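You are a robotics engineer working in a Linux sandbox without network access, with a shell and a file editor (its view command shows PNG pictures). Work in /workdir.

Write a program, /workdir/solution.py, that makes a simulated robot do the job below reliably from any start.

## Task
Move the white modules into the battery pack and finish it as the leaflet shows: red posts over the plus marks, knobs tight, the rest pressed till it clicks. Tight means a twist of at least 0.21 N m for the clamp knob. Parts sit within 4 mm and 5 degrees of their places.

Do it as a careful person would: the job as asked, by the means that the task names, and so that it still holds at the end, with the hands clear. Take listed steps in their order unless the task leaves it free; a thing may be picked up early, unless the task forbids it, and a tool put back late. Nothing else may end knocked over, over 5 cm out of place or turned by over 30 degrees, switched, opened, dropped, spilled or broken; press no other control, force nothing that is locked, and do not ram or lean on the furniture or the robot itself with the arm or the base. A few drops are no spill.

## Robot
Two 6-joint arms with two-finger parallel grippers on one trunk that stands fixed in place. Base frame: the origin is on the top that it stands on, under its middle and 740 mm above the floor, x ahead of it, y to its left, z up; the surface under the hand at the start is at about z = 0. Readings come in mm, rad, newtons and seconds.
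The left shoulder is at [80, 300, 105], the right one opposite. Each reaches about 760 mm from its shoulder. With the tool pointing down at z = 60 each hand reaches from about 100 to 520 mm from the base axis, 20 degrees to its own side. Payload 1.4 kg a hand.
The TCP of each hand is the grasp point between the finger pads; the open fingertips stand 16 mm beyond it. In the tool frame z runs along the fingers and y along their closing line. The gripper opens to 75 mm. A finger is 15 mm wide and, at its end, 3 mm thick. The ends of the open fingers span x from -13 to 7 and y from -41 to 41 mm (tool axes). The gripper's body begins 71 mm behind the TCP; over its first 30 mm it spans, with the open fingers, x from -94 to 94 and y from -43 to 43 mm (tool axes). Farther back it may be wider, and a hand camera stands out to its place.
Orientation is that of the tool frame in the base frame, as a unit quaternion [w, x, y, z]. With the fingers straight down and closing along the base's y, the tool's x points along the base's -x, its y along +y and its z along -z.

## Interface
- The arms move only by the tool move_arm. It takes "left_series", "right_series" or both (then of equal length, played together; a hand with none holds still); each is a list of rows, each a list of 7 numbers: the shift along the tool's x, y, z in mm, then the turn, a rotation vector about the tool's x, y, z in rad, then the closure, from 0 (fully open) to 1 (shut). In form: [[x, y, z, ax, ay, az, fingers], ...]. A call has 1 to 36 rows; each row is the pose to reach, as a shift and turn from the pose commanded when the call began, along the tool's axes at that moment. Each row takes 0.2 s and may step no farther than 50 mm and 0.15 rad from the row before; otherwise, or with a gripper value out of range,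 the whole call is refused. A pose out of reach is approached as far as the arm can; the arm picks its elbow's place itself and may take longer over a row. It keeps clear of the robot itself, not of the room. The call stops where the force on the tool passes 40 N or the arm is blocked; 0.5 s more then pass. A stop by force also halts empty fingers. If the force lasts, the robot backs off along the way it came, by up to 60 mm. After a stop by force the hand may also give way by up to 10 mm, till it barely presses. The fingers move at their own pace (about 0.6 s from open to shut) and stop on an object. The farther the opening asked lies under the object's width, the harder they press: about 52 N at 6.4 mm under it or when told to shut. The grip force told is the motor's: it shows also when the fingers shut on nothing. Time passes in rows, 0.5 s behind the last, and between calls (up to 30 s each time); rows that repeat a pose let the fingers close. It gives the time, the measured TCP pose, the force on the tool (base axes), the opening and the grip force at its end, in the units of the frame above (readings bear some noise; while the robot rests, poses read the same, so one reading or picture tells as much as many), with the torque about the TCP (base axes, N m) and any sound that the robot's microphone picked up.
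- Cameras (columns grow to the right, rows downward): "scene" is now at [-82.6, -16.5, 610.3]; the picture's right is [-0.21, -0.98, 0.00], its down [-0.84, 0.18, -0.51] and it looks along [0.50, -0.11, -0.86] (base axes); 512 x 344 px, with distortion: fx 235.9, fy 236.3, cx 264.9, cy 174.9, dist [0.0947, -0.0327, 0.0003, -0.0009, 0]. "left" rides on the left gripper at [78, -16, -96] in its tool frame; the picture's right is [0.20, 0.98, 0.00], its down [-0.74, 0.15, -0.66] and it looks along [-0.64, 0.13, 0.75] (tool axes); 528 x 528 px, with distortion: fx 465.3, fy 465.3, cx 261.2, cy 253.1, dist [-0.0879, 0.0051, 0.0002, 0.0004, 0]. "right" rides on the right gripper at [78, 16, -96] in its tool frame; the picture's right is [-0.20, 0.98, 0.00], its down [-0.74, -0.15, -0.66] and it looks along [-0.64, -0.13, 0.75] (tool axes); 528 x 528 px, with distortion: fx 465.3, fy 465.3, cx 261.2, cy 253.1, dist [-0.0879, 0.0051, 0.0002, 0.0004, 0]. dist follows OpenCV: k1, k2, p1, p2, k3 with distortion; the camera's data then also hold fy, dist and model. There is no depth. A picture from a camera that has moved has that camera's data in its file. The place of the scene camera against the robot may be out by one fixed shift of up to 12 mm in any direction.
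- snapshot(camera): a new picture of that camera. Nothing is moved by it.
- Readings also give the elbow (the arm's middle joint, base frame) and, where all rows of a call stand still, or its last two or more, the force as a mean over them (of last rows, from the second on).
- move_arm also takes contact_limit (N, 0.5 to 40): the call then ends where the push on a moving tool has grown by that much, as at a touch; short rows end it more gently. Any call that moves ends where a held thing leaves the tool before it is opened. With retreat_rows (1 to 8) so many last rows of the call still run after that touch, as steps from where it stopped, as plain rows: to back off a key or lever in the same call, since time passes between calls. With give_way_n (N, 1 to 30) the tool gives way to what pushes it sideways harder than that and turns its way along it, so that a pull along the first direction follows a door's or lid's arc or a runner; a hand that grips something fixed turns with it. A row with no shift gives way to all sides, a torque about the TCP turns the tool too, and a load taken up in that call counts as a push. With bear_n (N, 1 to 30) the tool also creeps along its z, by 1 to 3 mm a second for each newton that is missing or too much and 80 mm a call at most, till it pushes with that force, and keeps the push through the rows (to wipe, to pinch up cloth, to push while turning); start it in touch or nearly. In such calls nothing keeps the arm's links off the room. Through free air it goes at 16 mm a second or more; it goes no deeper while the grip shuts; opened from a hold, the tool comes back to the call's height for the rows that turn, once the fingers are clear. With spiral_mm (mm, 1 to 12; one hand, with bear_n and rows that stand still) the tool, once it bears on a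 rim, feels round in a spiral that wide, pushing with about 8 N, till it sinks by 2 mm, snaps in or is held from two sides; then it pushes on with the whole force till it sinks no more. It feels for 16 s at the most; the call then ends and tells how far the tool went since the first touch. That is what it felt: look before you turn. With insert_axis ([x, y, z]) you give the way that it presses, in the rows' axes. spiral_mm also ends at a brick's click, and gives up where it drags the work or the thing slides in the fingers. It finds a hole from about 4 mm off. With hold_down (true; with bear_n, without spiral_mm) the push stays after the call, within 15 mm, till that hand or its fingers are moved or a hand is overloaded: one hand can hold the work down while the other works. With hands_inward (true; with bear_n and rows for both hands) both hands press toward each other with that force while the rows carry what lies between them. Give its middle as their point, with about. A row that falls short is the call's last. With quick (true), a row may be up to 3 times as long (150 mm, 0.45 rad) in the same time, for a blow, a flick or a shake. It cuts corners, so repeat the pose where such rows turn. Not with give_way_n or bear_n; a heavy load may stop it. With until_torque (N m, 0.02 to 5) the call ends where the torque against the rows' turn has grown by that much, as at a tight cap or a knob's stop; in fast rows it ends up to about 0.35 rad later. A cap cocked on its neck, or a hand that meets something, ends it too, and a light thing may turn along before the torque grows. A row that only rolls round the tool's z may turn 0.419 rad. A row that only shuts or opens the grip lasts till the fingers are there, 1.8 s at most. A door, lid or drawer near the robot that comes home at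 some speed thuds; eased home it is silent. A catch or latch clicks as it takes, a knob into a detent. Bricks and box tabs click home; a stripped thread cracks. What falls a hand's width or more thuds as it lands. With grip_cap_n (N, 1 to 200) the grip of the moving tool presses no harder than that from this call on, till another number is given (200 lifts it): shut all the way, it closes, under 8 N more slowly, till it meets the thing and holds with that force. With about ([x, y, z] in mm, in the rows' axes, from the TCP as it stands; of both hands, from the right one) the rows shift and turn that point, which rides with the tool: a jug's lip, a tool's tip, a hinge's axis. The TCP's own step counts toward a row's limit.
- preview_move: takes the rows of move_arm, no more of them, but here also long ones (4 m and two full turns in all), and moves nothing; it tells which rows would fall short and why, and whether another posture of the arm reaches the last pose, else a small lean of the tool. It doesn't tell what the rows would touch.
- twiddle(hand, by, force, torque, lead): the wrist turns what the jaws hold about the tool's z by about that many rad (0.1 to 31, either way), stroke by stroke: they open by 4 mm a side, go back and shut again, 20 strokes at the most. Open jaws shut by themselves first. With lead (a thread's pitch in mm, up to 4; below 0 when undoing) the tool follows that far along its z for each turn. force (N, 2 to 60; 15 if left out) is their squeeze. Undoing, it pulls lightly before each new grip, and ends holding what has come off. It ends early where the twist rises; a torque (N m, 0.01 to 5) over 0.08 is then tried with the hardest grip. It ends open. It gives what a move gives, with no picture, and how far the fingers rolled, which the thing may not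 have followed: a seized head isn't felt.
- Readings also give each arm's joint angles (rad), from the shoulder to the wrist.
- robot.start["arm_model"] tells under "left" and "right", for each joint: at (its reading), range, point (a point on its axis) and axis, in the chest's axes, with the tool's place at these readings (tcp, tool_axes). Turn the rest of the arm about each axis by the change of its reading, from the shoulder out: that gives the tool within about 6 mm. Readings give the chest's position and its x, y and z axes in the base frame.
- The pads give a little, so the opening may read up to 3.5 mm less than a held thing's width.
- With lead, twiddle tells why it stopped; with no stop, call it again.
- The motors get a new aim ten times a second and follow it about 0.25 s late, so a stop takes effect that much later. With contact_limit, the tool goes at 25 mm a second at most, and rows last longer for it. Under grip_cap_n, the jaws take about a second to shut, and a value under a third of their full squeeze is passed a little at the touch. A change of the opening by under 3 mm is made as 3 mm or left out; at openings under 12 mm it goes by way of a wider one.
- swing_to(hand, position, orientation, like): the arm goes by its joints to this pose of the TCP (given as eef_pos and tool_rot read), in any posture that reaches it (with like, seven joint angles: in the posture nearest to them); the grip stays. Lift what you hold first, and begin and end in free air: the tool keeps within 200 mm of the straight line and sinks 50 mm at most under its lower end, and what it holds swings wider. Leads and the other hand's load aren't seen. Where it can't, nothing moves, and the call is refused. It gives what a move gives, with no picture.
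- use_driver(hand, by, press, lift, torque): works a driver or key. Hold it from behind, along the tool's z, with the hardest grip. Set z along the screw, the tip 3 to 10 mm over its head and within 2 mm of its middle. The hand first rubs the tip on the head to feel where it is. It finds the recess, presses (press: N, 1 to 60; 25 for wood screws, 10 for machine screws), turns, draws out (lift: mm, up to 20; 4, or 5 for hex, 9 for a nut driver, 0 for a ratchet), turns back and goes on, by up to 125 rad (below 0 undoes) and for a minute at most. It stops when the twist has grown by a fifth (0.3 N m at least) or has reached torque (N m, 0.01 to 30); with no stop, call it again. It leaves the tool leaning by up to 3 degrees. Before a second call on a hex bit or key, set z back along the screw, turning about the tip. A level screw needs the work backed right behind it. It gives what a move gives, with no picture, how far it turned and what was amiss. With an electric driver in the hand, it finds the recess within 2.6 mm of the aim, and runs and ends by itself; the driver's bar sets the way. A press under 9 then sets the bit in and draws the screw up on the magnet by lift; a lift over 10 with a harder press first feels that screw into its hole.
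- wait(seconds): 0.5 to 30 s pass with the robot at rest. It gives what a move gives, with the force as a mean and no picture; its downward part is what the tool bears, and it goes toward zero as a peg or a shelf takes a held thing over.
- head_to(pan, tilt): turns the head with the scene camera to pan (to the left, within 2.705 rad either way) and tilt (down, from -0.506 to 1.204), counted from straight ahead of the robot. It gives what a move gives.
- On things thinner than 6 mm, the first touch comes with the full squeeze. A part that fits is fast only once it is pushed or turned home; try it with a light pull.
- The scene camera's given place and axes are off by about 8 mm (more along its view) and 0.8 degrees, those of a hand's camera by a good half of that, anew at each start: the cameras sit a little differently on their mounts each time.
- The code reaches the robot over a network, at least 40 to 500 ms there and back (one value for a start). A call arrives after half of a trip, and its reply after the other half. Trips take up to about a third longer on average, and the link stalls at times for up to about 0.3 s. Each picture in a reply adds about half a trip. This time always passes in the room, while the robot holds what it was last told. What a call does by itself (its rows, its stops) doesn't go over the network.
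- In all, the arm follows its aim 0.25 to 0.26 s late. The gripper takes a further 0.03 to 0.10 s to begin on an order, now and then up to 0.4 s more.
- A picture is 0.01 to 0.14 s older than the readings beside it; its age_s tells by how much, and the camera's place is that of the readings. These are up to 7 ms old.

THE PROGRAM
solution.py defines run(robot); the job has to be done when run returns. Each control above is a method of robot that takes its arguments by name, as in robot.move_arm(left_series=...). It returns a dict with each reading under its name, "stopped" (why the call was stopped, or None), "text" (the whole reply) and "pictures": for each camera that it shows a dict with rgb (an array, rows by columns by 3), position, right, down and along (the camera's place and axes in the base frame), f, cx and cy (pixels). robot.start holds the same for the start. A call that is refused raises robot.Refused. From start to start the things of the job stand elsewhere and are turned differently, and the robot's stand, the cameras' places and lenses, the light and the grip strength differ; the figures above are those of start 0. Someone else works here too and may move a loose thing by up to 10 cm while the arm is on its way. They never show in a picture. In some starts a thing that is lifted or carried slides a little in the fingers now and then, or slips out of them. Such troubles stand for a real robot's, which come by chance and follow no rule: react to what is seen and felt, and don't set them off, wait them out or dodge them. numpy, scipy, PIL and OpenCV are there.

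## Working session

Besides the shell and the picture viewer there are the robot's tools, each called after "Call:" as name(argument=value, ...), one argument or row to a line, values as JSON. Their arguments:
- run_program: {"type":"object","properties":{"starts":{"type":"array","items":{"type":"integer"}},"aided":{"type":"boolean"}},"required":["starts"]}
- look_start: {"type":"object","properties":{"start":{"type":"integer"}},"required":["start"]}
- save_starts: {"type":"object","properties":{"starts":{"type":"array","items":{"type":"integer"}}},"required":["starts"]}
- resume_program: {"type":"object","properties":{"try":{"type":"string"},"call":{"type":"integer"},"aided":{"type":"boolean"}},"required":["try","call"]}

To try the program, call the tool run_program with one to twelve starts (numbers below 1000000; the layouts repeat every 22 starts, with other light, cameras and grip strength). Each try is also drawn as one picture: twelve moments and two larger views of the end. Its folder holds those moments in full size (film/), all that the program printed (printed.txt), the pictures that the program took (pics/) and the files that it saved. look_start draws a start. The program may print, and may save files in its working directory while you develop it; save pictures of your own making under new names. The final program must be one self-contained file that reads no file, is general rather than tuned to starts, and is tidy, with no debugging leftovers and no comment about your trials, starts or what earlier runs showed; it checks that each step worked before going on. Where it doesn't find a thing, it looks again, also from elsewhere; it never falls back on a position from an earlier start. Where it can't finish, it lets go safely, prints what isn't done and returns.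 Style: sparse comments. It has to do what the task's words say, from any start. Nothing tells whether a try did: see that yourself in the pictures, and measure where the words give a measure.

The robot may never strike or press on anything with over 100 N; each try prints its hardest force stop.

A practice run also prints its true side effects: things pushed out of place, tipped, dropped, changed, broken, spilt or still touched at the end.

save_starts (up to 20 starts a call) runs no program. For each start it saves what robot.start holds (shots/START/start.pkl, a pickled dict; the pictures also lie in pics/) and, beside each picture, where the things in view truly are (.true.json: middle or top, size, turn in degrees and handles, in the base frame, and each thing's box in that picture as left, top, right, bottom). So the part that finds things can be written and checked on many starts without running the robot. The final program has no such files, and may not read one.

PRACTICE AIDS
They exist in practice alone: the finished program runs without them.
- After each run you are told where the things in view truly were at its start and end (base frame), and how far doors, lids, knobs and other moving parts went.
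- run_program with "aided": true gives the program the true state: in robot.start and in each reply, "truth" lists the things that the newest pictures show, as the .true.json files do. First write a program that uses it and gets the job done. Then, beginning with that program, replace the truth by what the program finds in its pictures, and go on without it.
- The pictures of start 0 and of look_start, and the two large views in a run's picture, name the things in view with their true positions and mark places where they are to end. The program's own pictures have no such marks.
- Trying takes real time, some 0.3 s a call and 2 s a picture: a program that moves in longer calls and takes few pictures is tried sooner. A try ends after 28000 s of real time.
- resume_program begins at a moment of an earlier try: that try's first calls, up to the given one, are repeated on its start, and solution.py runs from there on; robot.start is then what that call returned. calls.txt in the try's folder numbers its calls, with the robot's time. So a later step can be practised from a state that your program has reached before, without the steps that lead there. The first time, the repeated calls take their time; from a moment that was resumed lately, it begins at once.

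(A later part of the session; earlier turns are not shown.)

```bash
cd /workdir && cat src/k_work.py src/x_run.py src/x_log.py
```

```text
# The job: the leaflet's steps, in their order.

NOTCH, KNOB_GAP, KNOB_TOOL = 7.2 * DEG, 48.0, 112.0
THREAD_TOP, PITCH, TIGHT = 82.3, 1.0, 0.4
CLICKING = (LINK, RED_CAP, BLACK_CAP, MONITOR, PLUG)


class Seat:
    """A part's place in the chassis; mouth is the height over it at which the part meets the rim of what takes it."""

    def __init__(self, kind, x, y, z, mouth, yaw=0.0):
        self.kind, self.local, self.mouth = kind, flat(x, y, yaw, z), mouth
        self.thing, self.fast, self.turns = None, False, 0.0


def leaflet_steps():
    return [[Seat(MODULE, (k - 1.5) * BAY, 0, FLOOR, 18, k * math.pi) for k in range(4)],
            [Seat(SPACER, k * BAY, 0, FLOOR, 57) for k in range(-2, 3)],
            [Seat(FRAME, 0, 0, 68, 16)],
            [Seat(KNOB, s * STUD, 0, THREAD_TOP, 2) for s in BOTH],
            [Seat(LINK, k * BAY, POST if k else -POST, 70.5, 11.5) for k in range(-1, 2)],
            [Seat(RED_CAP, 1.5 * BAY, -POST, 70.3, 11.7)],
            [Seat(BLACK_CAP, -1.5 * BAY, -POST, 70.3, 11.7)],
            [Seat(MONITOR, -75, -94, 12, 9.2)],
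            [Seat(PLUG, 75, -94, 12, 9.2)]]


class Job(Handler):
    def __init__(self, robot):
        super().__init__(robot)
        self.steps = leaflet_steps()

    def seat_pose(self, seat):
        T = self.chassis.T @ seat.local
        if seat.kind in (LINK, RED_CAP, BLACK_CAP):
            posts = np.array([apply(inv(T) @ module.T, (0, s * POST, 59.5)) for module in self.world.all(MODULE) for s in BOTH])
            posts = posts[np.linalg.norm(posts, axis=1) < 45]
            slope = (posts[-1, 1] - posts[0, 1]) / (posts[-1, 0] - posts[0, 0]) if len(posts) > 1 else 0.0
            T = T @ flat(*posts.mean(0)[:2], slope)
        return T

    def route(self, thing, seats):
        kind = thing.kind
        goals = [Stop(functools.partial(self.seat_pose, seat), turn, seat.mouth, self.chassis, seat)
                 for seat in seats for turn in turns_of(kind)]
        sockets = [Stop(lambda s=stand: s.T @ pose((44 if kind is PLUG else -44, 0, 6.7)), turn, 9.3, stand)
                   for stand in self.world.all(STAND) for turn in (0, math.pi) if kind in (MONITOR, PLUG)]
        return self.planner.route(thing, goals, sockets)

    def clicked(self, arm, most):
        """Presses harder step by step; gives whether a click was heard."""
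        for force in range(8, most + 1, 4):
            if arm.heard("snap", "click"):
                break
            arm.follow([arm.joints_for(shifted(arm.tool, (0, 0, -2)))], push=force)
            dbg('press', force, arm.tool[:3, 3], arm.sounds) #dbg
        return arm.heard("snap", "click")

    def fit_in(self, thing, stop):
        seat, arm = stop.seat, self.arms[thing.hand]
        if seat.kind is KNOB:
            self.enter(thing, stop, lambda: self.start_thread(thing, stop))
        else:
            self.enter(thing, stop, lambda: self.height_over(thing, stop) < min(stop.mouth - 3, 8))
            self.take_up(arm.hand)
            seat.fast = self.clicked(arm, 28 if seat.kind in CLICKING else 8) or seat.kind not in CLICKING
        seat.thing = thing
        self.let_go(thing, stop)
        self.check(seat, arm.hand)

    def check(self, seat, hand):
        """Makes sure by sight that a part sits in its place; if not, it counts as loose again."""
        thing, world = seat.thing, self.world
        meant = inv(self.chassis.T) @ thing.T
        if self.sees(hand, thing):
            return
        dbg('NOT SEEN SEATED') #dbg
        for aside in (0.6, -0.6):
            world.loosen(thing.at, spread(2, 2))
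            if thing in (self.look_at(thing.T[:3, 3], 240, aside) or ()):
                off = difference(inv(self.chassis.T) @ thing.T, meant)
                dbg('seen', mmdeg(off)) #dbg
                if np.linalg.norm(off[:3]) < 3.5 and np.linalg.norm(off[3:5]) < 4 * DEG:
                    return
                break
        else:
            self.eyes.lose(thing)
        seat.thing, seat.fast, seat.turns, thing.loose = None, False, 0.0, True
        raise Trouble(f"the {thing} does not sit in its place")

    def press_home(self, seat):
        """Presses a part from above with the shut fingers till it clicks."""
        thing = seat.thing
        obstacles = self.planner.obstacles(without=thing)
        for x in (0, -22, 22) if seat.kind is LINK else (0,):
            point = apply(thing.T, (x, 0, thing.shape.high[2]))
            tools = [pose(point, down(yaw, lean)) @ pose((0, 0, -16)) for lean in (0, 0.2, -0.2) for yaw in np.arange(12) * math.pi / 6]
            options = [(min(self.planner.margin(hand, shifted(T, (0, 0, 20))), 0.3) + T[2, 2] ** 2 - 0.1 * (hand in self.parked), hand, T)
                       for hand in HANDS for T in tools if self.planner.margin(hand, T) > 0.08 and self.planner.room(hand, T, 0, obstacles) > 3]
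            if not options:
                continue
            _, hand, T = max(options, key=lambda option: option[0])
            arm = self.take_up(hand)
            arm.closure, arm.push_at = 1.0, np.array([0, 0, 16])
            self.travel(hand, shifted(T, (0, 0, 25)))
            local = inv(thing.T) @ T
            self.eyes.look(hand)
            arm.settle(shifted(thing.T @ local, (0, 0, 6)), np.array([(0, 0, 16)]), 1.2)
            arm.sounds.clear()
            arm.move(thing.T @ local, 6, push=3)
            heard = self.clicked(arm, 32)
            arm.relax()
            arm.move(shifted(arm.tool, (0, 0, 25)), 10, touching=True)
            if heard:
                break
        seat.fast = True
        self.check(seat, next(hand for hand in HANDS if hand not in self.parked))

    def orbit(self, hand, T, axis, way):
        """Poses of the tool round a knob, as far as the arm's limits and the room allow."""
        obstacles = [(shape, at) for shape, at in self.planner.obstacles(hand) if shape in (LEAFLET.shape, TRUNK, *BERTHS)]
        poses = [T]
        while len(poses) < 40:
            T = pose(axis) @ flat(0, 0, way * NOTCH) @ pose(-axis) @ T
            if self.planner.margin(hand, T) < 0.06 or self.planner.room(hand, T, KNOB_GAP, obstacles) < 8:
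                break
            poses.append(T)
        return poses

    def start_thread(self, thing, stop):
        """Turns a knob onto its stud and tries it with a light pull."""
        arm, T = self.take_up(thing.hand), stop.pose() @ inv(thing.T)
        arm.follow([arm.joints_for(P) for P in self.orbit(arm.hand, T, stop.pose()[:3, 3], -1)], push=3, until_torque=0.35)
        turn, low = wrap(heading(arm.tool) - heading(T) + 2.5) - 2.5, arm.tool
        arm.follow([arm.joints_for(shifted(low, (0, 0, 5)))], push=-3)
        caught = arm.tool[2, 3] - low[2, 3] < 3.5 and arm.holds(thing.width)
        dbg('thread', turn / DEG, 'rise', arm.tool[2, 3] - low[2, 3]) #dbg
        if caught:
            stop.turn, stop.seat.turns = stop.turn + turn, -turn / (2 * math.pi)
        else:
            arm.follow([arm.joints_for(shifted(low, (0, 0, 12)))], touching=True)
        return caught

    def wind(self, seat, until=99.0):
        """Screws a knob down, stroke by stroke, till it is tight or has made that many turns."""
        knob, world, width = seat.thing, self.world, KNOB.grasps[0].width

        def hold(yaw, rise=0.0):
            return pose(apply(self.chassis.T, (*seat.local[:2, 3], KNOB_TOOL + rise)), down(yaw))

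        def rows(turns):
            return [arm.joints_for(hold(start - turn)) for turn in turns]

        def turned():
            return wrap(start - heading(arm.tool) - 2.5) + 2.5

        circle = np.array([hold(yaw) for yaw in np.arange(50) * NOTCH])
        hand = max(HANDS, key=lambda h: np.clip(self.planner.margin(h, circle), 0, 0.25).sum() + 0.3 * (h not in self.parked))
        arm, T = self.take_up(hand), hold(math.atan2(*(knob.T[:3, 3] - arm_foot(hand))[1::-1]))
        back, on = (self.orbit(hand, T, T[:3, 3], way) for way in (1, -1))
        start, stroke = heading(back[-1]), NOTCH * (len(back) + len(on) - 2)
        arm.closure = 1 - KNOB_GAP / FULL_GAP
        self.travel(hand, hold(start - NOTCH, 25))
        self.eyes.look(hand)
        arm.move(hold(start), 10)
        for _ in range(40):
            arm.settle(hold(start), FINGERTIPS, 1.8, 3)
            arm.grip(0)
            if not arm.holds(width):
                raise Trouble("the knob was missed")
            end, twist = min(stroke, 2 * math.pi * (until - seat.turns)), 0.0
            if arm.follow(rows(np.arange(NOTCH, end + NOTCH / 2, NOTCH)), touching=True, until_torque=TIGHT - 0.02):
                for q in rows(np.arange(turned() + 0.06, stroke, 0.06)[:8]):
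                    if twist < TIGHT and arm.holds(width):
                        arm.follow([q], touching=True)
                        twist = (STIFFNESS[5] * (q - arm.posture.q)[5] + arm.torque[2]) / 2
                        dbg('twist %.2f %.2f' % (twist, arm.torque[2])) #dbg
            seat.turns += turned() / (2 * math.pi)
            seat.fast = twist >= TIGHT and arm.holds(width)
            dbg('stroke %.0f turns %.2f' % (turned() / DEG, seat.turns), mmdeg(difference(arm.tool, hold(start - turned()))), '%.2f' % arm.torque[2], arm.posture.gap) #dbg
            arm.grip(KNOB_GAP)
            if seat.fast or seat.turns > until - 0.05:
                break
            arm.follow(rows(np.append(np.arange(turned() - NOTCH, 0, -NOTCH), 0)))
        else:
            raise Trouble("the knob does not get tight")
        T = self.chassis.T @ flat(*seat.local[:2, 3], 0, max(THREAD_TOP - PITCH * seat.turns, 75.5))
        world.define(knob, pose(T[:3, 3], rz(heading(arm.tool) + math.pi / 2 - 18 * DEG)), spread((0.4, 0.4, 1), (0.3, 0.3, 10)), world.place(self.chassis))
        world.loosen(world.all(FRAME)[0].at, spread((0.5, 0.5, 0.5), (0.3, 0.3, 0)))
        arm.move(shifted(arm.tool, (0, 0, 30)), 10)
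        fitted = self.eyes.look(hand)
        dbg('wound', knob in fitted, mmdeg(difference(inv(self.chassis.T) @ knob.T, np.eye(4)))) #dbg

    def clamp(self, seats):
        """Runs one knob down close to the frame before the other is tightened, so that the frame stays level."""
        near = THREAD_TOP - 76.8
        seats = sorted((seat for seat in seats if not seat.fast), key=lambda seat: self.nearer_hand(seat.thing.T[:3, 3]) in self.parked)
        if len(seats) == 2 and max(seat.turns for seat in seats) * PITCH < near - 0.1:
            self.wind(seats[0], near / PITCH)
        else:
            self.wind(min(seats, key=lambda seat: seat.turns))

    def advance(self, seats):
        """Does the next thing that a step needs."""
        free, thing = [seat for seat in seats if not seat.thing], self.held
        unfinished = [seat for seat in seats if seat.thing and not seat.fast]
        if thing:
            route = self.route(thing, free)
            if route is None:
                self.set_down(thing)
                raise Trouble(f"no way was found for the {thing}")
            (self.fit_in if route[3].seat else self.put)(thing, route[3])
        elif unfinished and seats[0].kind is not KNOB:
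            self.press_home(unfinished[0])
        elif not free:
            self.clamp(seats)
        else:
            self.fetch(free)

    def fetch(self, seats):
        kind = seats[0].kind
        self.search([kind] + [FULL_RACK] * (kind is SPACER), patient=not any(thing.loose for thing in self.world.all(kind)))
        loose = [thing for thing in self.world.all(kind) if thing.loose]
        routes = [(route, thing) for thing in loose for route in [self.route(thing, seats)] if route]
        if routes:
            (_, hand, grasp, _), thing = min(routes, key=lambda option: option[0][0])
            dbg('costs', [round(r[0], 1) for r, t in routes]) #dbg
            return self.pick(thing, hand, grasp)
        for thing in loose:
            drag = self.planner.drag(thing)
            if drag:
                return self.draw_nearer(thing, *drag)
        raise Trouble(f"no {kind.name} was found within reach")

    def set_down(self, thing):
        route = self.planner.search(thing, self.planner.table_stops(thing), [])
        if route:
            self.put(thing, route[3])

    def work(self):
        if not self.world.things:
            self.survey()
        for seats in self.steps:
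            mishaps = 0
            for _ in range(30 * len(seats)):
                if all(seat.fast for seat in seats):
                    break
                checkpoint(self) #dbg
                self.attempt = None
                try:
                    self.advance(seats)
                except (Trouble, self.robot.Refused) as trouble:
                    print("Trying again:", trouble)
                    dbg('TROUBLE', trouble) #dbg
                    if CFG.get('halt'): raise #dbg
                    mishaps += 1
                    if self.attempt and not isinstance(trouble, Slip):
                        self.planner.failures.append(self.attempt)
                    if self.held:
                        self.held.setbacks += 1
                    self.recover()
                    if mishaps > 6 + 2 * len(seats):
                        break
            if not all(seat.fast for seat in seats):
                return

    def finish(self):
        for action in (self.recover, lambda: self.held and self.set_down(self.held), *(functools.partial(self.park, hand) for hand in HANDS)):
            with contextlib.suppress(Trouble, self.robot.Refused):
                action()
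        left = [seat.kind.name for seats in self.steps for seat in seats if not seat.fast]
        print("Not done: " + ", ".join(left) if left else "The pack is finished.")
def run(robot):
    robot=LOG[0]=Log(robot);t0=time.time()
    try:
        if robot.start['t']>0:
            job=load('/workdir/runs/%s/ck_%d.pkl'%tuple(CFG['from']),robot);robot.base=CFG['from'][1]
            fresh=Job(robot)
            for k,v in vars(fresh).items(): job.__dict__.setdefault(k,v)
            for h in HANDS:
                for k,v in vars(fresh.arms[h]).items(): job.arms[h].__dict__.setdefault(k,v)
            for a,b in zip(sum(job.steps,[]),sum(fresh.steps,[])): a.__dict__.update({k:v for k,v in vars(b).items() if k not in ('thing','fast','turns')});a.__dict__.setdefault('turns',0);a.__dict__.setdefault('fast',a.thing is not None)
            job.eyes.__dict__.setdefault('last_seen',{})
            for t in job.world.things: t.__dict__.setdefault('setbacks',0)
        else: job=Job(robot)
        if CFG.get('exp'): exec(open('/workdir/'+CFG['exp']).read(),dict(globals(),job=job,robot=robot))
        else: job.work();job.finish()
    except Enough: pass
    except Exception: dbg(''.join(l for l in traceback.format_exc().splitlines(True) if l.startswith('  File') or not l.startswith(' '))); print(traceback.format_exc().splitlines()[-1])
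    print(robot.n,'calls %.0fs'%(time.time()-t0),{k:int(v) for k,v in SPENT.items()})
    dump(job,'ck_end.pkl')
    robot.save()
import os, sys, time, pickle, traceback, json
np.set_printoptions(precision=1,suppress=True,linewidth=170)
CFG=json.load(open('/workdir/cfg.json')) if os.path.exists('/workdir/cfg.json') else {}
class Log:
    def __init__(s,robot):
        s.robot=robot; s.calls=[]; s.start=robot.start; s.Refused=robot.Refused; s.base=0
    def __getattr__(s,name):
        if name.startswith('__'): raise AttributeError(name)
        def f(**kw):
            t0=time.time()
            r=getattr(s.robot,name)(**kw)
            SPENT[name]=SPENT.get(name,0)+time.time()-t0
            s.calls.append((name,kw,{k:v for k,v in r.items() if k!='pictures'},None))
            if r.get('stopped'): dbg('STOPPED',r['stopped'].split(';')[0])
            odd=[k for k in r if k not in KNOWN and 'stopped in' not in k and 'stops so' not in k and 'joints allow' not in k and 'mean force' not in k]
            if odd: dbg('KEYS',{k:r[k] for k in odd})
            return r
        return f
    def save(s): pickle.dump(({},s.calls),open('log.pkl','wb'));pickle.dump(LAGS,open('lags.pkl','wb'))
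    @property
    def n(s): return s.base+len(s.calls)
KNOWN=['taken','stopped','text','t','chest position','chest axes','head pan, tilt','pictures']+[h+'_'+k for h in HANDS for k in ('eef_pos','tool_rot','contact_force','torque','finger_gap','grasp_force','joint angles','elbow')]
LOG=[None];SPENT={};LAGS=[]
def mmdeg(d): return '[%.1f %.1f %.1f | %.1f %.1f %.1f]'%(*d[:3],*(d[3:]/DEG))
def dbg(*a):
    if LOG[0] is None: return print(*a)
    with open('dbg.txt','a') as f: print(LOG[0].n,*a,file=f)
def shared():
    d={}
    for k in KINDS:
        d['k'+k.name]=k;d['s'+k.name]=k.shape
        for i,g in enumerate(k.grasps): d['g%d%s'%(i,k.name)]=g
    for n in ('Job','World','Arm','Eyes','Planner','Ground','Thing','Posture','Lag','Seat','Grasp','Edges'): d['c'+n]=globals()[n]
    return d
def dump(job,path):
    ids={id(v):k for k,v in shared().items()};ids[id(job.robot)]='robot'
    class P(pickle.Pickler):
        def persistent_id(s,o): return ids.get(id(o))
    P(open(path,'wb')).dump(job)
def load(path,robot):
    d=shared();d['robot']=robot
    class U(pickle.Unpickler):
        def persistent_load(s,k): return d.get(k)
    job=U(open(path,'rb')).load()
    job.planner.__dict__.setdefault('failures',[]);job.__dict__.setdefault('attempt',None);job.eyes.__dict__.setdefault('last_seen',{});job.eyes.__dict__.setdefault('lost',set())
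    for t in job.world.things: t.__dict__.setdefault('fallen',False);t.__dict__.setdefault('setbacks',0)
    return job
class Enough(BaseException): pass
def checkpoint(job):
    if LOG[0] is None: return
    dump(job,'ck_%d.pkl'%LOG[0].n); dbg('---')
    if sum(s.thing is not None for st in job.steps for s in st)>=CFG.get('parts',99): raise Enough()
```

```bash
cd /workdir && cat src/j_job.py
```

```text
# Picking a part up and setting it down.

SLIDES = (spread((0.3, 0.1, 0.3), (0.2, 0.6, 0.2)), spread((4, 0.5, 4), (1, 6, 1)), spread((8, 1, 8), (2, 20, 2)))
SEATED = spread((0.4, 0.4, 0.3), (0.3, 0.3, 0.3))
TRIES = ((0, 0), (0, 0), (0, 0), (2, 0), (-2, 0), (0, 0), (0, 2), (0, -2), (4, 0), (-4, 0))
FINGERTIPS = np.array([(0, -20, 10), (0, 20, 10)])


def key_points(kind):
    """Points on a part's foot that have to meet their places."""
    reach = {FRAME: (STUD, 0), LINK: (BAY / 2, 0), MODULE: (25, 58), SPACER: (0, 47), MONITOR: (20, 0), PLUG: (15, 0)}.get(kind, (0, 0))
    return np.array([(s * reach[0], s * reach[1], 0) for s in BOTH])


def heading(T):
    return yaw_of(T @ pose(R=ry(math.pi)))


def top_of(thing):
    return apply(thing.T, thing.shape.hull)[:, 2].max()


class Handler(Cell):
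    def __init__(self, robot):
        super().__init__(robot)
        self.attempt = None

    @property
    def held(self):
        return next((thing for thing in self.world.things if thing.hand), None)

    def backed_off(self, hand, T, rise):
        """A pose that much higher, backed along the tool as far as the arm's reach allows."""
        back = -T[:3, 2] / max(-T[2, 2], 0.7)
        return self.planner.easiest(hand, [shifted(T, rise * (s * back + (1 - s) * Z)) for s in (1, 0.5, 0, 1.5)])

    def lift(self, hand, rise):
        arm = self.arms[hand]
        if self.planner.margin(hand, shifted(arm.tool, (0, 0, rise))) > 0.02:
            arm.move(shifted(arm.tool, (0, 0, rise)), 10, touching=True)
        else:
            arm.follow(rows_through(hand, [arm.posture.q, self.planner.raised(hand, arm.posture.q, arm.reading[2, 3] + rise + 6)]),
                       touching=True)

    def sees(self, hand, thing):
        """Whether a thing shows about where it is thought to be."""
        view = self.eyes.take(hand)
        if thing in self.eyes.look(hand, view):
            return True
        if thing in self.world.things:
            self.world.loosen(thing.at, spread((4, 4, 1.5), (1.5, 1.5, 4)) * (1 if thing.loose else 0.3))
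            dbg('second fit', thing) #dbg
            return bool(self.world.fit(hand, view, thing, least=0.27))
        return False

    def see_target(self, hand, thing, sd):
        self.world.loosen(thing.at, sd)
        if not self.sees(hand, thing):
            self.eyes.lose(thing)
            raise Trouble(f"the {thing} is not where it was")

    def see_load(self, thing, others=()):
        """Fits the held thing, which may have slid, and the things that it is to meet."""
        hand, world = thing.hand, self.world
        if not self.arms[hand].holds(thing.width):
            raise Slip(f"the {thing} has slipped")
        view = self.eyes.take(hand)
        was = thing.T #dbg
        state, P = world.state(), world.P
        best = (0.2, state, P)
        for level, doubt in enumerate(SLIDES):
            world.set_state(state)
            world.P = P.copy()
            world.loosen(thing.at, doubt, thing.T[:3, 3])
            merit = (world.fit(hand, view, thing, least=0.28, gate=45) or 0) - 0.11 * level
            best = max(best, (merit, world.state(), world.P), key=lambda option: option[0])
            if best[0] > 0.66 - 0.33 * level:
                break
        world.set_state(best[1])
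        world.P = best[2]
        if best[0] < 0.4 or np.linalg.norm(apply(thing.T, thing.shape.middle) - apply(was, thing.shape.middle)) > 2.5 or angle_between(was, thing.T) > 3 * DEG: dbg('load %.2f' % best[0], mmdeg(difference(thing.T, was))) #dbg
        self.eyes.track(hand, view, others)
        helper = self.arms[hand].other.hand
        if helper not in self.parked:
            was = inv(self.chassis.T) @ world.where(thing) #dbg
            world.loosen(thing.at, spread((1, 0, 1), (0, 0.5, 0)), thing.T[:3, 3])
            self.eyes.track(helper, self.eyes.take(helper), [*others, thing])
            dbg('helper', mmdeg(difference(inv(self.chassis.T) @ world.where(thing), was))) #dbg

    def bring_helper(self, thing):
        """Sets the other hand's camera where it sees the held thing from another side."""
        helper = self.arms[thing.hand].other.hand
        points = apply(self.world.where(thing), key_points(thing.kind))
        target = min(points, key=lambda point: np.linalg.norm(point - arm_foot(helper)))
        across = math.atan2(*self.world.tool(thing.hand)[1::-1, 1]) - math.atan2(*(target - arm_foot(helper))[1::-1])
        T = self.planner.view_pose(helper, target, 230, wrap(across, math.pi))
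        if T is not None:
            self.parked.discard(helper)
            with contextlib.suppress(NoWay):
                self.go(helper, self.arms[helper].joints_for(T))

    def take_hold(self, thing, hand, grasp):
        arm = self.take_up(hand)

        def tool_at(rise=0.0):
            return self.backed_off(hand, thing.T @ grasp.entry, rise)

        self.attempt = (hand, tool_at())
        gap = self.planner.opening(hand, tool_at(), grasp.span, self.planner.obstacles(without=thing))[0]
        dbg('pick', thing, hand, 'lean %.0f gap %.0f' % (math.acos(-tool_at()[2, 2]) / DEG, gap), thing.T[:3, 3], '' if grasp in thing.kind.grasps else 'MAKESHIFT %s %.0f' % (apply(grasp.T, (0, 0, 10)), angle_between(grasp.T, grasp.entry) / DEG)) #dbg
        depth = top_of(thing) - apply(tool_at(), (0, 0, 16))[2]
        arm.closure = 1 - gap / FULL_GAP
        self.travel(hand, tool_at(depth + 35))
        self.see_target(hand, thing, spread((2, 2, 0), (0, 0, 2)))
        arm.move(tool_at(depth + 6))
        self.see_target(hand, thing, spread((0.5, 0.5, 0), (0, 0, 0.5)))
        arm.settle(tool_at(depth + 6), FINGERTIPS, 0.3 * (gap - grasp.span), 3)
        arm.move(tool_at(), 10)
        self.eyes.track(hand, self.eyes.take(hand), [thing])
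        if arm.miss(tool_at(), FINGERTIPS) > 7 or not arm.settle(tool_at(), FINGERTIPS, 1.3, 3) < 4:
            raise Trouble(f"the fingers do not get round the {thing}")
        off = mmdeg(difference(inv(tool_at()) @ arm.tool, np.eye(4))) #dbg
        arm.grip(0)
        dbg('at grasp', off, 'gap', arm.posture.gap, grasp.width) #dbg

    def draw_nearer(self, thing, hand, grasp, shift):
        arm = self.arms[hand]
        self.take_hold(thing, hand, grasp)
        before = arm.tool
        arm.move(shifted(before, shift), 8, touching=True)
        arm.grip(min(grasp.span + 14, FULL_GAP))
        thing.T = shifted(thing.T, (arm.tool - before)[:3, 3] * (1, 1, 0))
        arm.move(shifted(arm.tool, 55 * -arm.tool[:3, 2]), 10, touching=True)
        self.see_target(hand, thing, spread((12, 12, 0), (0, 0, 12)))

    def pick(self, thing, hand, grasp):
        arm, world, rise = self.arms[hand], self.world, self.planner.clear_rise(thing, thing.T)
        self.take_hold(thing, hand, grasp)
        if not arm.holds(grasp.width):
            world.loosen(thing.at, spread((4, 4, 0), (0, 0, 6)))
            raise Trouble(f"the {thing} was missed")
        world.attach(thing, hand, grasp)
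        if grasp not in thing.kind.grasps:
            world.loosen(thing.at, spread((2, 0.5, 2), (3, 4, 3)), thing.T[:3, 3])
            thing.setbacks, rise = 1, rise + 15
        self.lift(hand, rise)
        self.see_load(thing)

    def height_over(self, thing, stop):
        return apply(inv(stop.pose()) @ self.world.where(thing), key_points(thing.kind))[:, 2].max()

    def enter(self, thing, stop, has_entered):
        """Lowers the held thing onto a stop, looking and aiming anew till it has gone in."""
        hand, world = thing.hand, self.world
        arm = self.take_up(hand)
        beside = [t for t in world.things if t is stop.base or stop.seat and t.kind.mass and not t.loose]

        def tool_at(rise):
            return stop.pose(rise) @ inv(thing.T)

        def off(): #dbg
            return mmdeg(difference(inv(stop.pose()) @ world.where(thing), np.eye(4))) #dbg
        dbg('put', thing, stop.seat and stop.seat.local[:3, 3], 'lean %.0f' % (math.acos(-tool_at(0)[2, 2]) / DEG), stop.pose()[:3, 3]) #dbg
        self.attempt = (hand, tool_at(0))
        self.travel(hand, tool_at(self.planner.clear_rise(thing, stop.pose()) + 8))
        self.see_load(thing, beside)
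        arm.push_at = apply(thing.T, thing.shape.middle)
        for attempt, (ahead, aside) in enumerate(TRIES):
            if self.planner.margin(hand, tool_at(0)) < 0.01 or self.planner.opening(hand, tool_at(0), thing.width, self.planner.obstacles())[1] < -2:
                raise Trouble(f"the {thing} has shifted in the fingers")
            aim = rz(heading(arm.tool)) @ (ahead, aside, 0)
            arm.move(shifted(tool_at(stop.mouth + 5), aim), 10)
            if attempt == (thing.kind is not FRAME and not stop.cost):
                self.bring_helper(thing)
            self.see_load(thing, beside)
            if stop.base:
                arm.settle(shifted(tool_at(stop.mouth + 3), aim), apply(thing.T, key_points(thing.kind)), 0.8)
            over = off() #dbg
            arm.sounds.clear()
            arm.move(shifted(tool_at(-1), aim), 6, push=3)
            dbg('over', over, 'down', off(), arm.sounds) #dbg
            if has_entered():
                return
        raise Trouble(f"the {thing} does not go in")

    def put(self, thing, stop):
        self.enter(thing, stop, lambda: not stop.base or self.height_over(thing, stop) < min(stop.mouth - 3, 8))
        self.let_go(thing, stop)

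    def let_go(self, thing, stop):
        hand, world = thing.hand, self.world
        arm = self.take_up(hand)
        gap = self.planner.opening(hand, arm.tool, thing.width, self.planner.obstacles())[0]
        if stop.seat:
            world.detach(thing, stop.pose(), SEATED, world.place(stop.base))
            thing.loose = False
        elif stop.base:
            world.detach(thing, stop.pose(), 2 * SEATED, world.place(stop.base))
        else:
            off = difference(world.where(thing), stop.pose()) * (1, 1, 0, 0, 0, 1)
            world.detach(thing, nudged(stop.pose(), off), spread((2, 2, 0.3), (0.5, 0.5, 2)), world.place(thing))
        arm.relax()
        arm.grip(gap)
        arm.move(self.backed_off(hand, arm.tool, top_of(thing) - apply(arm.tool, (0, 0, 16))[2] + 25), 10)

    def recover(self):
        """After a mishap: finds out what the hands still hold, and lifts them clear."""
        for hand, arm in self.arms.items():
            thing = arm.posture.held
            if hand in self.parked:
                continue
            if thing and not arm.holds(thing.width):
                self.world.detach(thing, self.world.where(thing), SEATED, None)
                self.eyes.lose(thing)
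            with contextlib.suppress(Trouble):
                if arm.push:
                    arm.relax()
                if arm.closure == 1 and not arm.posture.held:
                    arm.grip(arm.posture.gap + 12)
                load = arm.posture.held
                lowest = apply(self.world.where(load), load.shape.hull)[:, 2].min() if load else arm.tool[2, 3] - 16
                if lowest < 115:
                    self.lift(hand, 125 - lowest)
```

```bash
cd /workdir && cat src/i_cell.py src/h_plan.py
```

```text
# Both arms and the cameras together: getting about, and finding what is on the table.

PARKED = np.array([1.35, -0.05, 1.0, 1.3, 0.0, 0.0])


class Cell:
    def __init__(self, robot):
        self.robot, self.world = robot, World()
        self.arms = {hand: Arm(robot, self.world, hand) for hand in HANDS}
        self.arms["left"].other, self.arms["right"].other = self.arms["right"], self.arms["left"]
        self.eyes = Eyes(robot, self.world)
        self.planner = Planner(self.world, self.eyes.ground)
        self.parked = set()

    @property
    def chassis(self):
        return self.world.all(CHASSIS)[0]

    def go(self, hand, q):
        self.arms[hand].follow(self.planner.path(hand, q))

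    def park(self, hand):
        if hand not in self.parked:
            self.go(hand, PARKED * (SIDE[hand], 1, 1, 1, 1, 1))
            self.parked.add(hand)

    def take_up(self, hand):
        """Makes a hand the working one, with the other out of its way."""
        self.park(self.arms[hand].other.hand)
        self.parked.discard(hand)
        return self.arms[hand]

    def travel(self, hand, T):
        self.go(hand, self.take_up(hand).joints_for(T))

    def nearer_hand(self, point):
        return "left" if point[1] > 0 else "right"

    def look_at(self, point, distance=330.0, aside=0.0, hands=HANDS):
        """Looks at a point with a hand's camera; gives the things that fit, or None where there is no such view."""
        point = np.asarray(point, float)
        for hand in sorted(hands, key=lambda hand: hand != self.nearer_hand(point)):
            if np.linalg.norm(point - arm_foot(hand)) < 900:
                self.take_up(hand)
                T = self.planner.view_pose(hand, point, distance, aside)
                with contextlib.suppress(NoWay):
                    if T is not None:
                        self.travel(hand, T)
                        return self.eyes.look(hand)
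        return None

    def scan(self, pans=(0.0, 0.6, -0.6), tilt=1.0):
        for hand in HANDS:
            self.park(hand)
        for pan in pans:
            self.robot.head_to(pan=pan, tilt=tilt)
            self.eyes.look("scene")

    def lift_clear(self):
        """Raises both hands from where they start, straight up."""
        for hand, arm in self.arms.items():
            arm.follow(rows_through(hand, [arm.posture.q, self.planner.raised(hand, arm.posture.q, 240)]))

    def calibrate(self, hand):
        middle = apply(self.chassis.T, (0, -24, 10))
        toward = unit((arm_foot(hand) - middle) * (1, 1, 0)) * max(np.linalg.norm(arm_foot(hand) - middle) - 520, 0)
        for distance, aside in ((400, 0), (300, 0.9), (300, -0.9)):
            self.look_at(middle + toward, distance, aside, [hand])

    def search(self, kinds, patient=True, looks=30):
        """Follows up leads and looks over the table that nothing accounts for, till none of these kinds is missing."""
        eyes, ground = self.eyes, self.eyes.ground
        fresh = np.min([np.linalg.norm(ground.points - arm_foot(hand), axis=-1) for hand in HANDS], axis=0) < 740
        for leaflet in self.world.all(LEAFLET):
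            x, y, _ = np.moveaxis(apply(inv(leaflet.T), ground.points), -1, 0)
            fresh &= (np.abs(x) > 235 + 0.4 * y) | (y < -15)
        lost = [eyes.last_seen.pop(kind) for kind in kinds if kind in eyes.last_seen]
        for count in range(looks if patient else 6 * len(lost)):
            wanted = set(kinds) & set(eyes.missing())
            if not wanted:
                break
            if count == 12:
                self.scan()
            eyes.leads = [(kind, T, score) for kind, T, score in eyes.leads if eyes.lacks(kind) and eyes.is_vacant(kind, T)]
            leads = [3 * score * ground.near(apply(T, kind.shape.middle), 25) for kind, T, score in eyes.leads if kind in wanted]
            worth = np.max([0.6 * ground.unexplained(self.planner.obstacles()) + 0.01 * ground.outline] + leads, axis=0)
            worth = worth + sum(1.5 * ground.near(point, 130) * ground.outline for point in lost)
            place = ground.points[np.unravel_index((worth * fresh).argmax(), worth.shape)]
            fresh = fresh * (1 - 0.75 * ground.near(place, 80))
            self.look_at(place, 330, (0, 0.8, -0.8)[count % 3])
            dbg('search', [k.name for k in wanted], place) #dbg

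    def survey(self):
        for hand in HANDS:
            self.world.fit(hand, self.eyes.view_of(hand, self.robot.start["pictures"][hand]), None, least=0.45)
        self.lift_clear()
        self.scan()
        if not self.world.all(CHASSIS):
            self.scan((0.3, -0.3), 0.85)
            self.search([CHASSIS])
        if not self.world.all(CHASSIS):
            raise Trouble("the chassis was not found")
        for hand in HANDS:
            self.calibrate(hand)
        self.search(KINDS, looks=12)


# Planning: room for the arm, paths, and the grasps and stopovers that bring a part to its place.

ROOMY, HEADROOM, LEAST_MARGIN = 15.0, 88.0, 0.04
READY = np.array([0.0, -0.35, 1.55, 1.25, 0.0, 0.0])


class Stop:
    """A place for a part; mouth is the height over it at which the part meets the rim of what takes it."""

    def __init__(self, where, turn=0.0, mouth=0.0, base=None, seat=None, cost=0.0):
        self.where, self.turn, self.mouth, self.base, self.seat, self.cost = where, turn, mouth, base, seat, cost

    def pose(self, rise=0.0):
        return shifted(self.where() @ flat(0, 0, self.turn), (0, 0, rise))


def berth(hand, q, gaps):
    """How far hand and wrist, at these readings, stay outside the room that the robot keeps clear about itself."""
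    frames, column = chain(hand, q), arm_foot(hand) * (1, -1, 1)
    tools, shoulder = frames[-1], frames[1]
    fingers = np.vstack([FINGER_BALLS * (1, s, 1, 1) for s in BOTH])
    balls = np.vstack([fingers, HAND_BALLS * (1, SIDE[hand], 1, 1)])
    P = np.einsum("nij,kj->nki", tools[:, :3, :3], balls[:, :3]) + tools[:, None, :3, 3]
    P[:, :4] += np.sign(fingers[:, 1:2]) * (np.reshape(gaps, (-1, 1)) / 2 * tools[:, :3, 1])[:, None]
    least = np.min([np.linalg.norm(F[:, :2, 3] - column[:2], axis=1) for F in frames[3:5]], axis=0) - PARKED_RADIUS - WRIST_RADIUS
    for points, rods in ((P, FIXED_RODS + [(column + 80 * Z, column + 370 * Z, PARKED_RADIUS)]),
                         ((P - shoulder[:, None, :3, 3]) @ shoulder[:, :3, :3], SHOULDER_RODS)):
        for a, b, radius in rods:
            along = np.subtract(b, a)
            off = points - a - np.clip((points - a) @ along / (along @ along), 0, 1)[..., None] * along
            least = np.minimum(least, (np.linalg.norm(off, axis=-1) - balls[:, 3]).min(1) - radius)
    return least


def turns_of(kind):
    return np.arange(0, 2 * math.pi - 0.01, kind.period if kind.period > 1 else math.pi / 6)


class Planner:
    def __init__(self, world, ground):
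        self.world, self.ground = world, ground
        self.failures = []

    def margin(self, hand, T):
        return self.world.rough_joints(hand, T)[1]

    def easiest(self, hand, tools):
        """The first of these poses that is well within reach and clear of the robot, or else the best of them."""
        q, margins = self.world.rough_joints(hand, np.array(tools))
        return tools[np.minimum(np.minimum(margins / 0.12, (berth(hand, q, self.world.arms[hand].gap) - 4) / 12), 1).argmax()]

    def obstacles(self, hand=None, without=None):
        found = [(t.shape, t.T) for t in self.world.things if not t.hand and t is not without] + [(TRUNK, np.eye(4))]
        for other in HANDS if hand else ():
            if other != hand:
                arm = self.world.arms[other]
                frames = self.world.links(other, arm.q)
                found += [(LINKS[0], frames[0])] + list(zip(BERTHS, frames))[1:]
                found += [(arm.held.shape, self.world.where(arm.held))] if arm.held else []
        return found

    @staticmethod
    def room_for(shape, T, obstacles, most=ROOMY):
        return min([most] + [gap_between(shape, T, other, at, most) for other, at in obstacles])

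    @staticmethod
    def hand_parts(T, gap, held):
        return [(fingers_shape(round(gap)), T, 0), (CASING, T, 2)] + ([(held.shape, T @ held.T, 0)] if held else [])

    def lowest(self, T, gap, held):
        return min(apply(at, shape.hull)[:, 2].min() - extra for shape, at, extra in self.hand_parts(T, gap, held))

    def room(self, hand, T, gap, obstacles, held=None, most=ROOMY):
        """The least distance of arm, hand and load from the table and the obstacles; the bulkier parts need more."""
        q = self.world.rough_joints(hand, T)[0]
        frames = self.world.links(hand, q)
        least = min(most, self.lowest(T, gap, held), berth(hand, q[None], gap)[0] - 3)
        for shape, at, extra in self.hand_parts(T, gap, held):
            least = self.room_for(shape, at, obstacles, least + extra) - extra
        if held:
            least = self.room_for(held.shape, T @ held.T, list(zip(LINKS, frames))[:2], least)
        for shape, at in list(zip(LINKS, frames))[2:]:
            least = min(least, apply(at, shape.hull)[:, 2].min() - 8, self.room_for(shape, at, obstacles, least + 8) - 8)
        return least

    def opening(self, hand, T, width, obstacles):
        """The gap to open to at a grasp, and the room that is then left on the fingers' tighter side."""
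        best = (-np.inf, FULL_GAP)
        for gap in np.minimum(width + np.array([20, 14, 10, 7]), FULL_GAP):
            if (gap - width) / 2 > best[0]:
                best = max(best, (min(self.room(hand, T, gap, obstacles, most=8), (gap - width) / 2), float(gap)))
        return best[::-1]

    def clear_rise(self, thing, T):
        obstacles = self.obstacles(without=thing)
        rises = (h for h in range(20, 120, 8) if self.room_for(thing.shape, shifted(T, (0, 0, h)), obstacles) > 7)
        return next(rises, 120)

    def raised(self, hand, q, height):
        """A posture with the tool at that height: straight up as far as that goes, then by the shoulder."""
        T = fk(hand, q)
        for z in np.arange(T[2, 3] + 10, height + 5, 10):
            higher, margin = ik(hand, shifted(T, (0, 0, z - T[2, 3])))
            if margin < 0.08:
                break
            q = higher
        while fk(hand, q)[2, 3] < height - 6 and q[1] > -1.2:
            q = q - (0, 0.02, 0, 0, 0, 0)
        return q

    def detours(self, hand, start, goal):
        """Postures to go by, the plainest first."""
        low = max(fk(hand, q)[2, 3] for q in (start, goal))
        yield []
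        ups = [[self.raised(hand, q, low + h) for q in (start, goal)] for h in (0, 25, 55, 90, 140, 200)]
        yield from ups
        tucked = [np.concatenate([q[:1], READY[1:5], q[5:]]) for q in (start, goal)]
        yield from ([up[0], *tucked, up[1]] for up in ups[2:5:2])
        yield tucked
        rng = self.world.rng
        for _ in range(150):
            ends = [((start, goal), *ups)[k][side] for side, k in enumerate(rng.integers(0, 4, 2))]
            between = np.clip(ends + rng.normal(size=(2, 6)) * (0.5, 0.3, 0.4, 0.4, 0.3, 0.6), Q_LOW + 0.45, Q_HIGH - 0.1)
            yield [ends[0], *between[rng.random(2) < 0.65], ends[1]]

    def path(self, hand, goal):
        """Rows of joint readings from where the arm is to the readings goal, high enough for what may have been moved."""
        arm, obstacles = self.world.arms[hand], self.obstacles(hand)

        def survey(q):
            T = self.world.arm_pose(hand, q, arm.way)
            return self.room(hand, T, arm.gap, obstacles, arm.held), self.lowest(T, arm.gap, arm.held), T[:3, 3]

        rooms, heights, ends = map(np.array, zip(survey(arm.q), survey(goal)))
        best = (np.inf, None)
        for count, between in enumerate(self.detours(hand, arm.q, goal)):
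            rows, lack = rows_through(hand, [arm.q, *between, goal]), 0.0
            for q in rows[:-1]:
                room, height, at = survey(q)
                far = np.linalg.norm(ends - at, axis=1)
                lack = max(lack, min(ROOMY - 1, *(rooms - 2 + 0.2 * far)) - room, 0.2 * (min(HEADROOM, *(heights - 6 + 0.6 * far)) - height))
                lack = lack if room > min(7, *(rooms - 2 + 0.05 * far)) else np.inf
                if lack >= best[0]:
                    break
            best = min(best, (lack, rows), key=lambda option: option[0])
            if best[0] <= 0.3 * max(count - 8, 0):
                return best[1]
        raise NoWay(f"no free way for the {hand} arm")

    def spots(self, thing, most):
        """Free places on the table, the roomiest first."""
        size = np.sort(thing.shape.high - thing.shape.low)[1] / 2
        room = self.ground.room(self.obstacles(without=thing))
        cells = self.ground.points
        usable = (room > size + 14) & (cells[..., 0] > 70) & (cells[..., 0] < 540) & (np.abs(cells[..., 1]) < 560)
        merit = np.where(usable, np.minimum(room - size, 70) - 0.12 * np.abs(cells[..., 1]), -np.inf)
        found = []
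        while len(found) < most and np.isfinite(merit.max()):
            found.append(cells[np.unravel_index(merit.argmax(), merit.shape)])
            merit[np.linalg.norm(cells - found[-1], axis=-1) < 65] = -np.inf
        return found

    def table_stops(self, thing):
        """Places on the table, with the part lying as it is laid out or, less safely, standing on its foot or otherwise."""
        rests = thing.kind.rests
        ways = [(rests[0], 0.0)] + [(rests[-1], 2.5)] * (thing.kind in (MONITOR, PLUG)) + [(T, 2.0) for T in thing.kind.falls * thing.fallen]
        return [Stop(lambda T=flat(*spot[:2], yaw) @ rest: T, cost=cost) for spot in self.spots(thing, 32 if len(ways) < 3 else 16) for rest, cost in ways
                for yaw in np.arange(12) * math.pi / 6]

    def costs(self, tools, grasps, rises, margins):
        """For each pose of a part, hand and grasp: how awkward it is, by the arm's limits, the tool's lean and what has failed."""
        lean = np.arccos(np.clip(-tools[..., 2, 2], -1, 1))
        lowest = np.minimum((tools[..., 2, :3] @ CASING.hull.T).min(-1) - 3, (tools[..., 2, :3] @ fingers_shape(40).hull.T).min(-1))
        base = np.where((lean < 1.12) & (lowest + tools[..., 2, 3] > 0.5), 1.5 * lean ** 2 + [g.cost for g in grasps], np.inf)
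        above = tools.copy()
        above[..., 2, 3] += np.array(rises)[:, None]
        gaps, costs = np.broadcast_to([g.span + 10 for g in grasps], lean.shape), []
        for hand in HANDS:
            q, margin = self.world.rough_joints(hand, tools)
            margin = np.minimum(margin, self.margin(hand, above) + 0.02)
            cost = np.where(margin > margins, base + 30 * np.maximum(0.3 - margin, 0) ** 2 + 60 * np.maximum(0.085 - margin, 0), np.inf)
            near = np.isfinite(cost) & (tools[..., 0, 3] < 380)
            if near.any():
                clear = berth(hand, q[near], gaps[near])
                cost[near] += np.where(clear > 4, np.maximum(22 - clear, 0) ** 2 / 90, np.inf)
            for T in (T for by, T in self.failures if by == hand):
                turn = np.arccos(np.clip((np.sum(tools[..., :3, :3] * T[:3, :3], axis=(-1, -2)) - 1) / 2, -1, 1))
                cost += 2.5 * np.exp(-turn / 0.3 - np.sum((tools[..., :3, 3] - T[:3, 3]) ** 2, axis=-1) / 50 ** 2)
            costs.append(cost)
        return np.stack(costs, 1)

    def makeshifts(self, thing, most=30):
        """Grasps off the middle or askew by which a part that lies badly can be taken at all."""
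        grasps = [Grasp(g.T, g.width, g.cost + 1 + (skew / 0.2) ** 2, skew, thing.T[2, :3])
                  for g in thing.kind.grasps + thing.kind.makeshifts + thing.kind.rightings * thing.fallen for skew in fan(0.42, 0.14)]
        cost = self.costs(np.array([[thing.T @ g.entry for g in grasps]]), grasps, [12], LEAST_MARGIN)[0]
        obstacles, found = self.obstacles(without=thing), []
        for k in np.argsort(cost, axis=None)[:min(np.isfinite(cost).sum(), 400)]:
            hand, grasp = HANDS[k // len(grasps)], grasps[k % len(grasps)]
            if len(found) < most and self.opening(hand, thing.T @ grasp.entry, grasp.span, obstacles)[1] > 0.8:
                found.append(grasp)
        return found

    def drag(self, thing):
        """Hand, grasp over its far edge and shift by which a part that is out of reach can be drawn nearer, if there are any."""
        if min(np.linalg.norm(thing.T[:3, 3] - arm_foot(hand)) for hand in HANDS) < 400:
            return None
        up, obstacles = thing.T[2, :3], self.obstacles(without=thing)
        grasps = [Grasp(shifted(g.T, -up * abs(tilt) * g.width / 7), g.width, g.cost + (tilt / 0.25) ** 2, tilt, np.cross(g.T[:3, 1], up), 12)
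                  for g in thing.kind.makeshifts if g.T[:3, 2] @ up < -0.75 for tilt in fan(0.6, 0.1)]
        cost = self.costs(np.array([[thing.T @ g.entry for g in grasps]]), grasps, [12], LEAST_MARGIN)[0]
        for k in np.argsort(cost, axis=None)[:min(np.isfinite(cost).sum(), 300)]:
            hand, grasp = HANDS[k // len(grasps)], grasps[k % len(grasps)]
            T, inward = thing.T @ grasp.entry, unit((arm_foot(hand) - thing.T[:3, 3]) * (1, 1, 0))
            if self.opening(hand, T, grasp.span, obstacles)[1] > 0.8:
                shifts = [np.zeros(3)]
                for turn in (0, 0.4, -0.4, 0.8, -0.8):
                    for shift in np.arange(10, 121, 10)[:, None] * (rz(turn) @ inward):
                        if self.room_for(thing.shape, shifted(thing.T, shift), obstacles) < min(10, self.room_for(thing.shape, thing.T, obstacles)) or \
                                self.margin(hand, shifted(T, shift)) < LEAST_MARGIN or self.room(hand, shifted(T, shift), grasp.span + 7, obstacles) < 0.8:
                            break
                        shifts.append(shift)
                shift = max(shifts, key=lambda shift: shift @ inward)
                if shift @ inward > 25:
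                    return hand, grasp, shift
        return None

    def route(self, thing, goals, stopovers=()):
        """The cheapest way to one of the goals: its cost, and hand, grasp and stop of its first leg; None if there is none."""
        best = self.search(thing, goals, [])
        if best is None or best[0] > 4:
            stopovers = list(stopovers) + self.table_stops(thing)
            best = self.search(thing, goals, stopovers)
            if not thing.hand and (best is None or best[0] > 6):
                best = self.search(thing, goals, stopovers, self.makeshifts(thing)) or best
        return best

    def search(self, thing, goals, stopovers, makeshifts=()):
        grasps = thing.kind.grasps + thing.kind.rightings * thing.fallen
        plain, ends = len(grasps), slice(1, 1 + len(goals))
        grasps += [Grasp(inv(thing.T), thing.width)] if thing.hand else makeshifts
        stops = [None] + goals + stopovers
        poses = [self.world.where(thing)] + [stop.pose() for stop in stops[1:]]
        tools = np.array(poses)[:, None] @ np.array([g.T for g in grasps])
        tools[0] = poses[0] @ np.array([g.entry for g in grasps])
        rises = [12] + [self.clear_rise(thing, goals[0].pose())] * len(goals) + [25 + stop.mouth for stop in stopovers]
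        margins = np.full(tools.shape[:2], 0.085)
        margins[0] = margins[:, plain:] = LEAST_MARGIN
        puts = self.costs(tools, grasps, rises, margins)
        if thing.kind is KNOB:
            for k, hand in enumerate(HANDS):
                puts[ends, k] += 25 * (1 + tools[ends, :, 2, 2]).clip(0) ** 0.5 + (ik(hand, tools[ends])[0][..., 5] + 1.6).clip(0)
        picks = puts.copy()
        picks[1:, :, plain:] = np.inf
        puts[1:] += np.array([stop.cost for stop in stops[1:]])[:, None, None]
        if thing.hand:
            puts[ends, :, -1] += 5 * thing.setbacks ** 2
            picks[0] = np.inf
            picks[0, HANDS.index(thing.hand), -1] = 0
        else:
            puts[[bool(stop and stop.base) for stop in stops], :, plain:] = np.inf
        picks, puts = picks.reshape(len(stops), -1), puts.reshape(len(stops), -1)
        obstacles, checked = self.obstacles(without=thing), {(0, picks[0].argmin())} if thing.hand else set()
        for _ in range(900):
            total, legs = cheapest(picks, puts, len(goals))
            if not np.isfinite(total):
                return None
            touched = {(node, label) for start, label, stop in legs for node in (start, stop)}
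            if checked.issuperset(touched):
                _, label, stop = legs[0]
                return total, HANDS[label // len(grasps)], grasps[label % len(grasps)], stops[stop]
            for node, label in touched - checked:
                checked.add((node, label))
                hand, k = HANDS[label // len(grasps)], label % len(grasps)
                room = self.opening(hand, tools[node, k], grasps[k].width if node else grasps[k].span, obstacles)[1]
                more = 0.15 * max(6 - room, 0) if room > (-0.5 if thing.hand and k == plain else 0.8) else np.inf
                if node > len(goals) and not stops[node].base:
                    more += 2 * (room < 3)
                    if self.room_for(thing.shape, poses[node], obstacles) < 12:
                        puts[node] = np.inf
                picks[node, label] += more
                puts[node, label] += more
        return None

    def view_pose(self, hand, target, distance, aside=0.0):
        """A free pose of the tool from which its camera sees a point, from about that far and that far round."""
        other = next(name for name in HANDS if name != hand)
        screens = [(TRUNK, np.eye(4)), (CASING, self.world.tool(other))] + list(zip(LINKS, chain(other, self.world.arms[other].q)))
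        arm, mount, obstacles = self.world.arms[hand], self.world.mount(hand), self.obstacles(hand)
        bearing = math.atan2(*(target - arm_foot(hand))[1::-1])
        eye, sight = mount[:3, 3], mount[:3, :3] @ unit((0, -0.2, 1))
        grid = np.meshgrid(fan(3.0, 0.3), fan(0.75, 0.15), fan(0.6, 0.3), (0.7, 0.85, 1, 1.2, 1.5))
        turn, lean, tilt, farther = (values.ravel() for values in grid)
        tools = np.tile(np.eye(4), (len(turn), 1, 1))
        tools[:, :3, :3] = Rotation.from_euler("ZYX", np.column_stack([bearing + turn, math.pi - lean, tilt])).as_matrix()
        tools[:, :3, 3] = target - np.einsum("nij,nj->ni", tools[:, :3, :3], eye + sight * distance * farther[:, None])
        q, margins = self.world.rough_joints(hand, tools)
        costs = np.abs(turn - aside) + 1.5 * np.abs(lean + 0.3) + 3 * np.abs(farther - 1) + 2 * np.abs(tilt)
        usable = np.flatnonzero((margins > 0.1) & (q[:, 0] * SIDE[hand] > -1.75) & (tools[:, 2, 3] > HEADROOM + 30))
        for k in usable[np.argsort(costs[usable])][:300]:
            line = np.linspace(apply(tools[k], eye), target, 20)[:-1]
            own = list(zip(LINKS, chain(hand, q[k])))[:2]
            if all(shape.distance(apply(inv(at), line), 15) > 8 for shape, at in screens + own) and \
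                    self.room(hand, tools[k], arm.gap, obstacles, arm.held, 30) > 25:
                return tools[k]
        return None


def cheapest(picks, puts, goals, stopover=3.0):
    """The cheapest chain of at most four legs from node 0 to one of the next nodes: its cost and (start, label, stop) of each."""
    labels = np.arange(picks.shape[1])
    to = puts[1:1 + goals].argmin(0) + 1
    values, steps = [puts[to, labels]], [(to, None)]
    for _ in range(3 * (len(picks) > 1 + goals)):
        onward = picks + values[-1]
        onward[:1 + goals] = np.inf
        through = puts + onward.min(1)[:, None] + stopover
        to = through.argmin(0)
        values.append(through[to, labels])
        steps.append((to, onward.argmin(1)))
    totals = picks[0] + np.array(values)
    depth, label = np.unravel_index(totals.argmin(), totals.shape)
    legs, start = [], 0
    for to, following in steps[depth::-1]:
        legs.append((start, label, to[label]))
        start, label = to[label], None if following is None else following[to[label]]
    return float(totals.min()), legs


def rows_through(hand, postures):
    """Joint readings, row by row, along straight lines between postures, slowing down at each."""
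    rows = []
    for a, b in zip(postures, postures[1:]):
        poses = [fk(hand, a + s * (b - a)) for s in np.linspace(0, 1, 6)]
        length = sum(max(np.linalg.norm(B[:3, 3] - A[:3, 3]) / 36, angle_between(A, B) / 0.11) for A, B in zip(poses, poses[1:]))
        count = math.ceil(length) + 3
        speed = np.minimum(np.minimum(np.arange(count) + 1, count - np.arange(count) - 0.5), 3)
        rows += [a + s * (b - a) for s in np.cumsum(speed) / speed.sum()] if length > 0.01 else []
    return rows or [postures[-1]]
```

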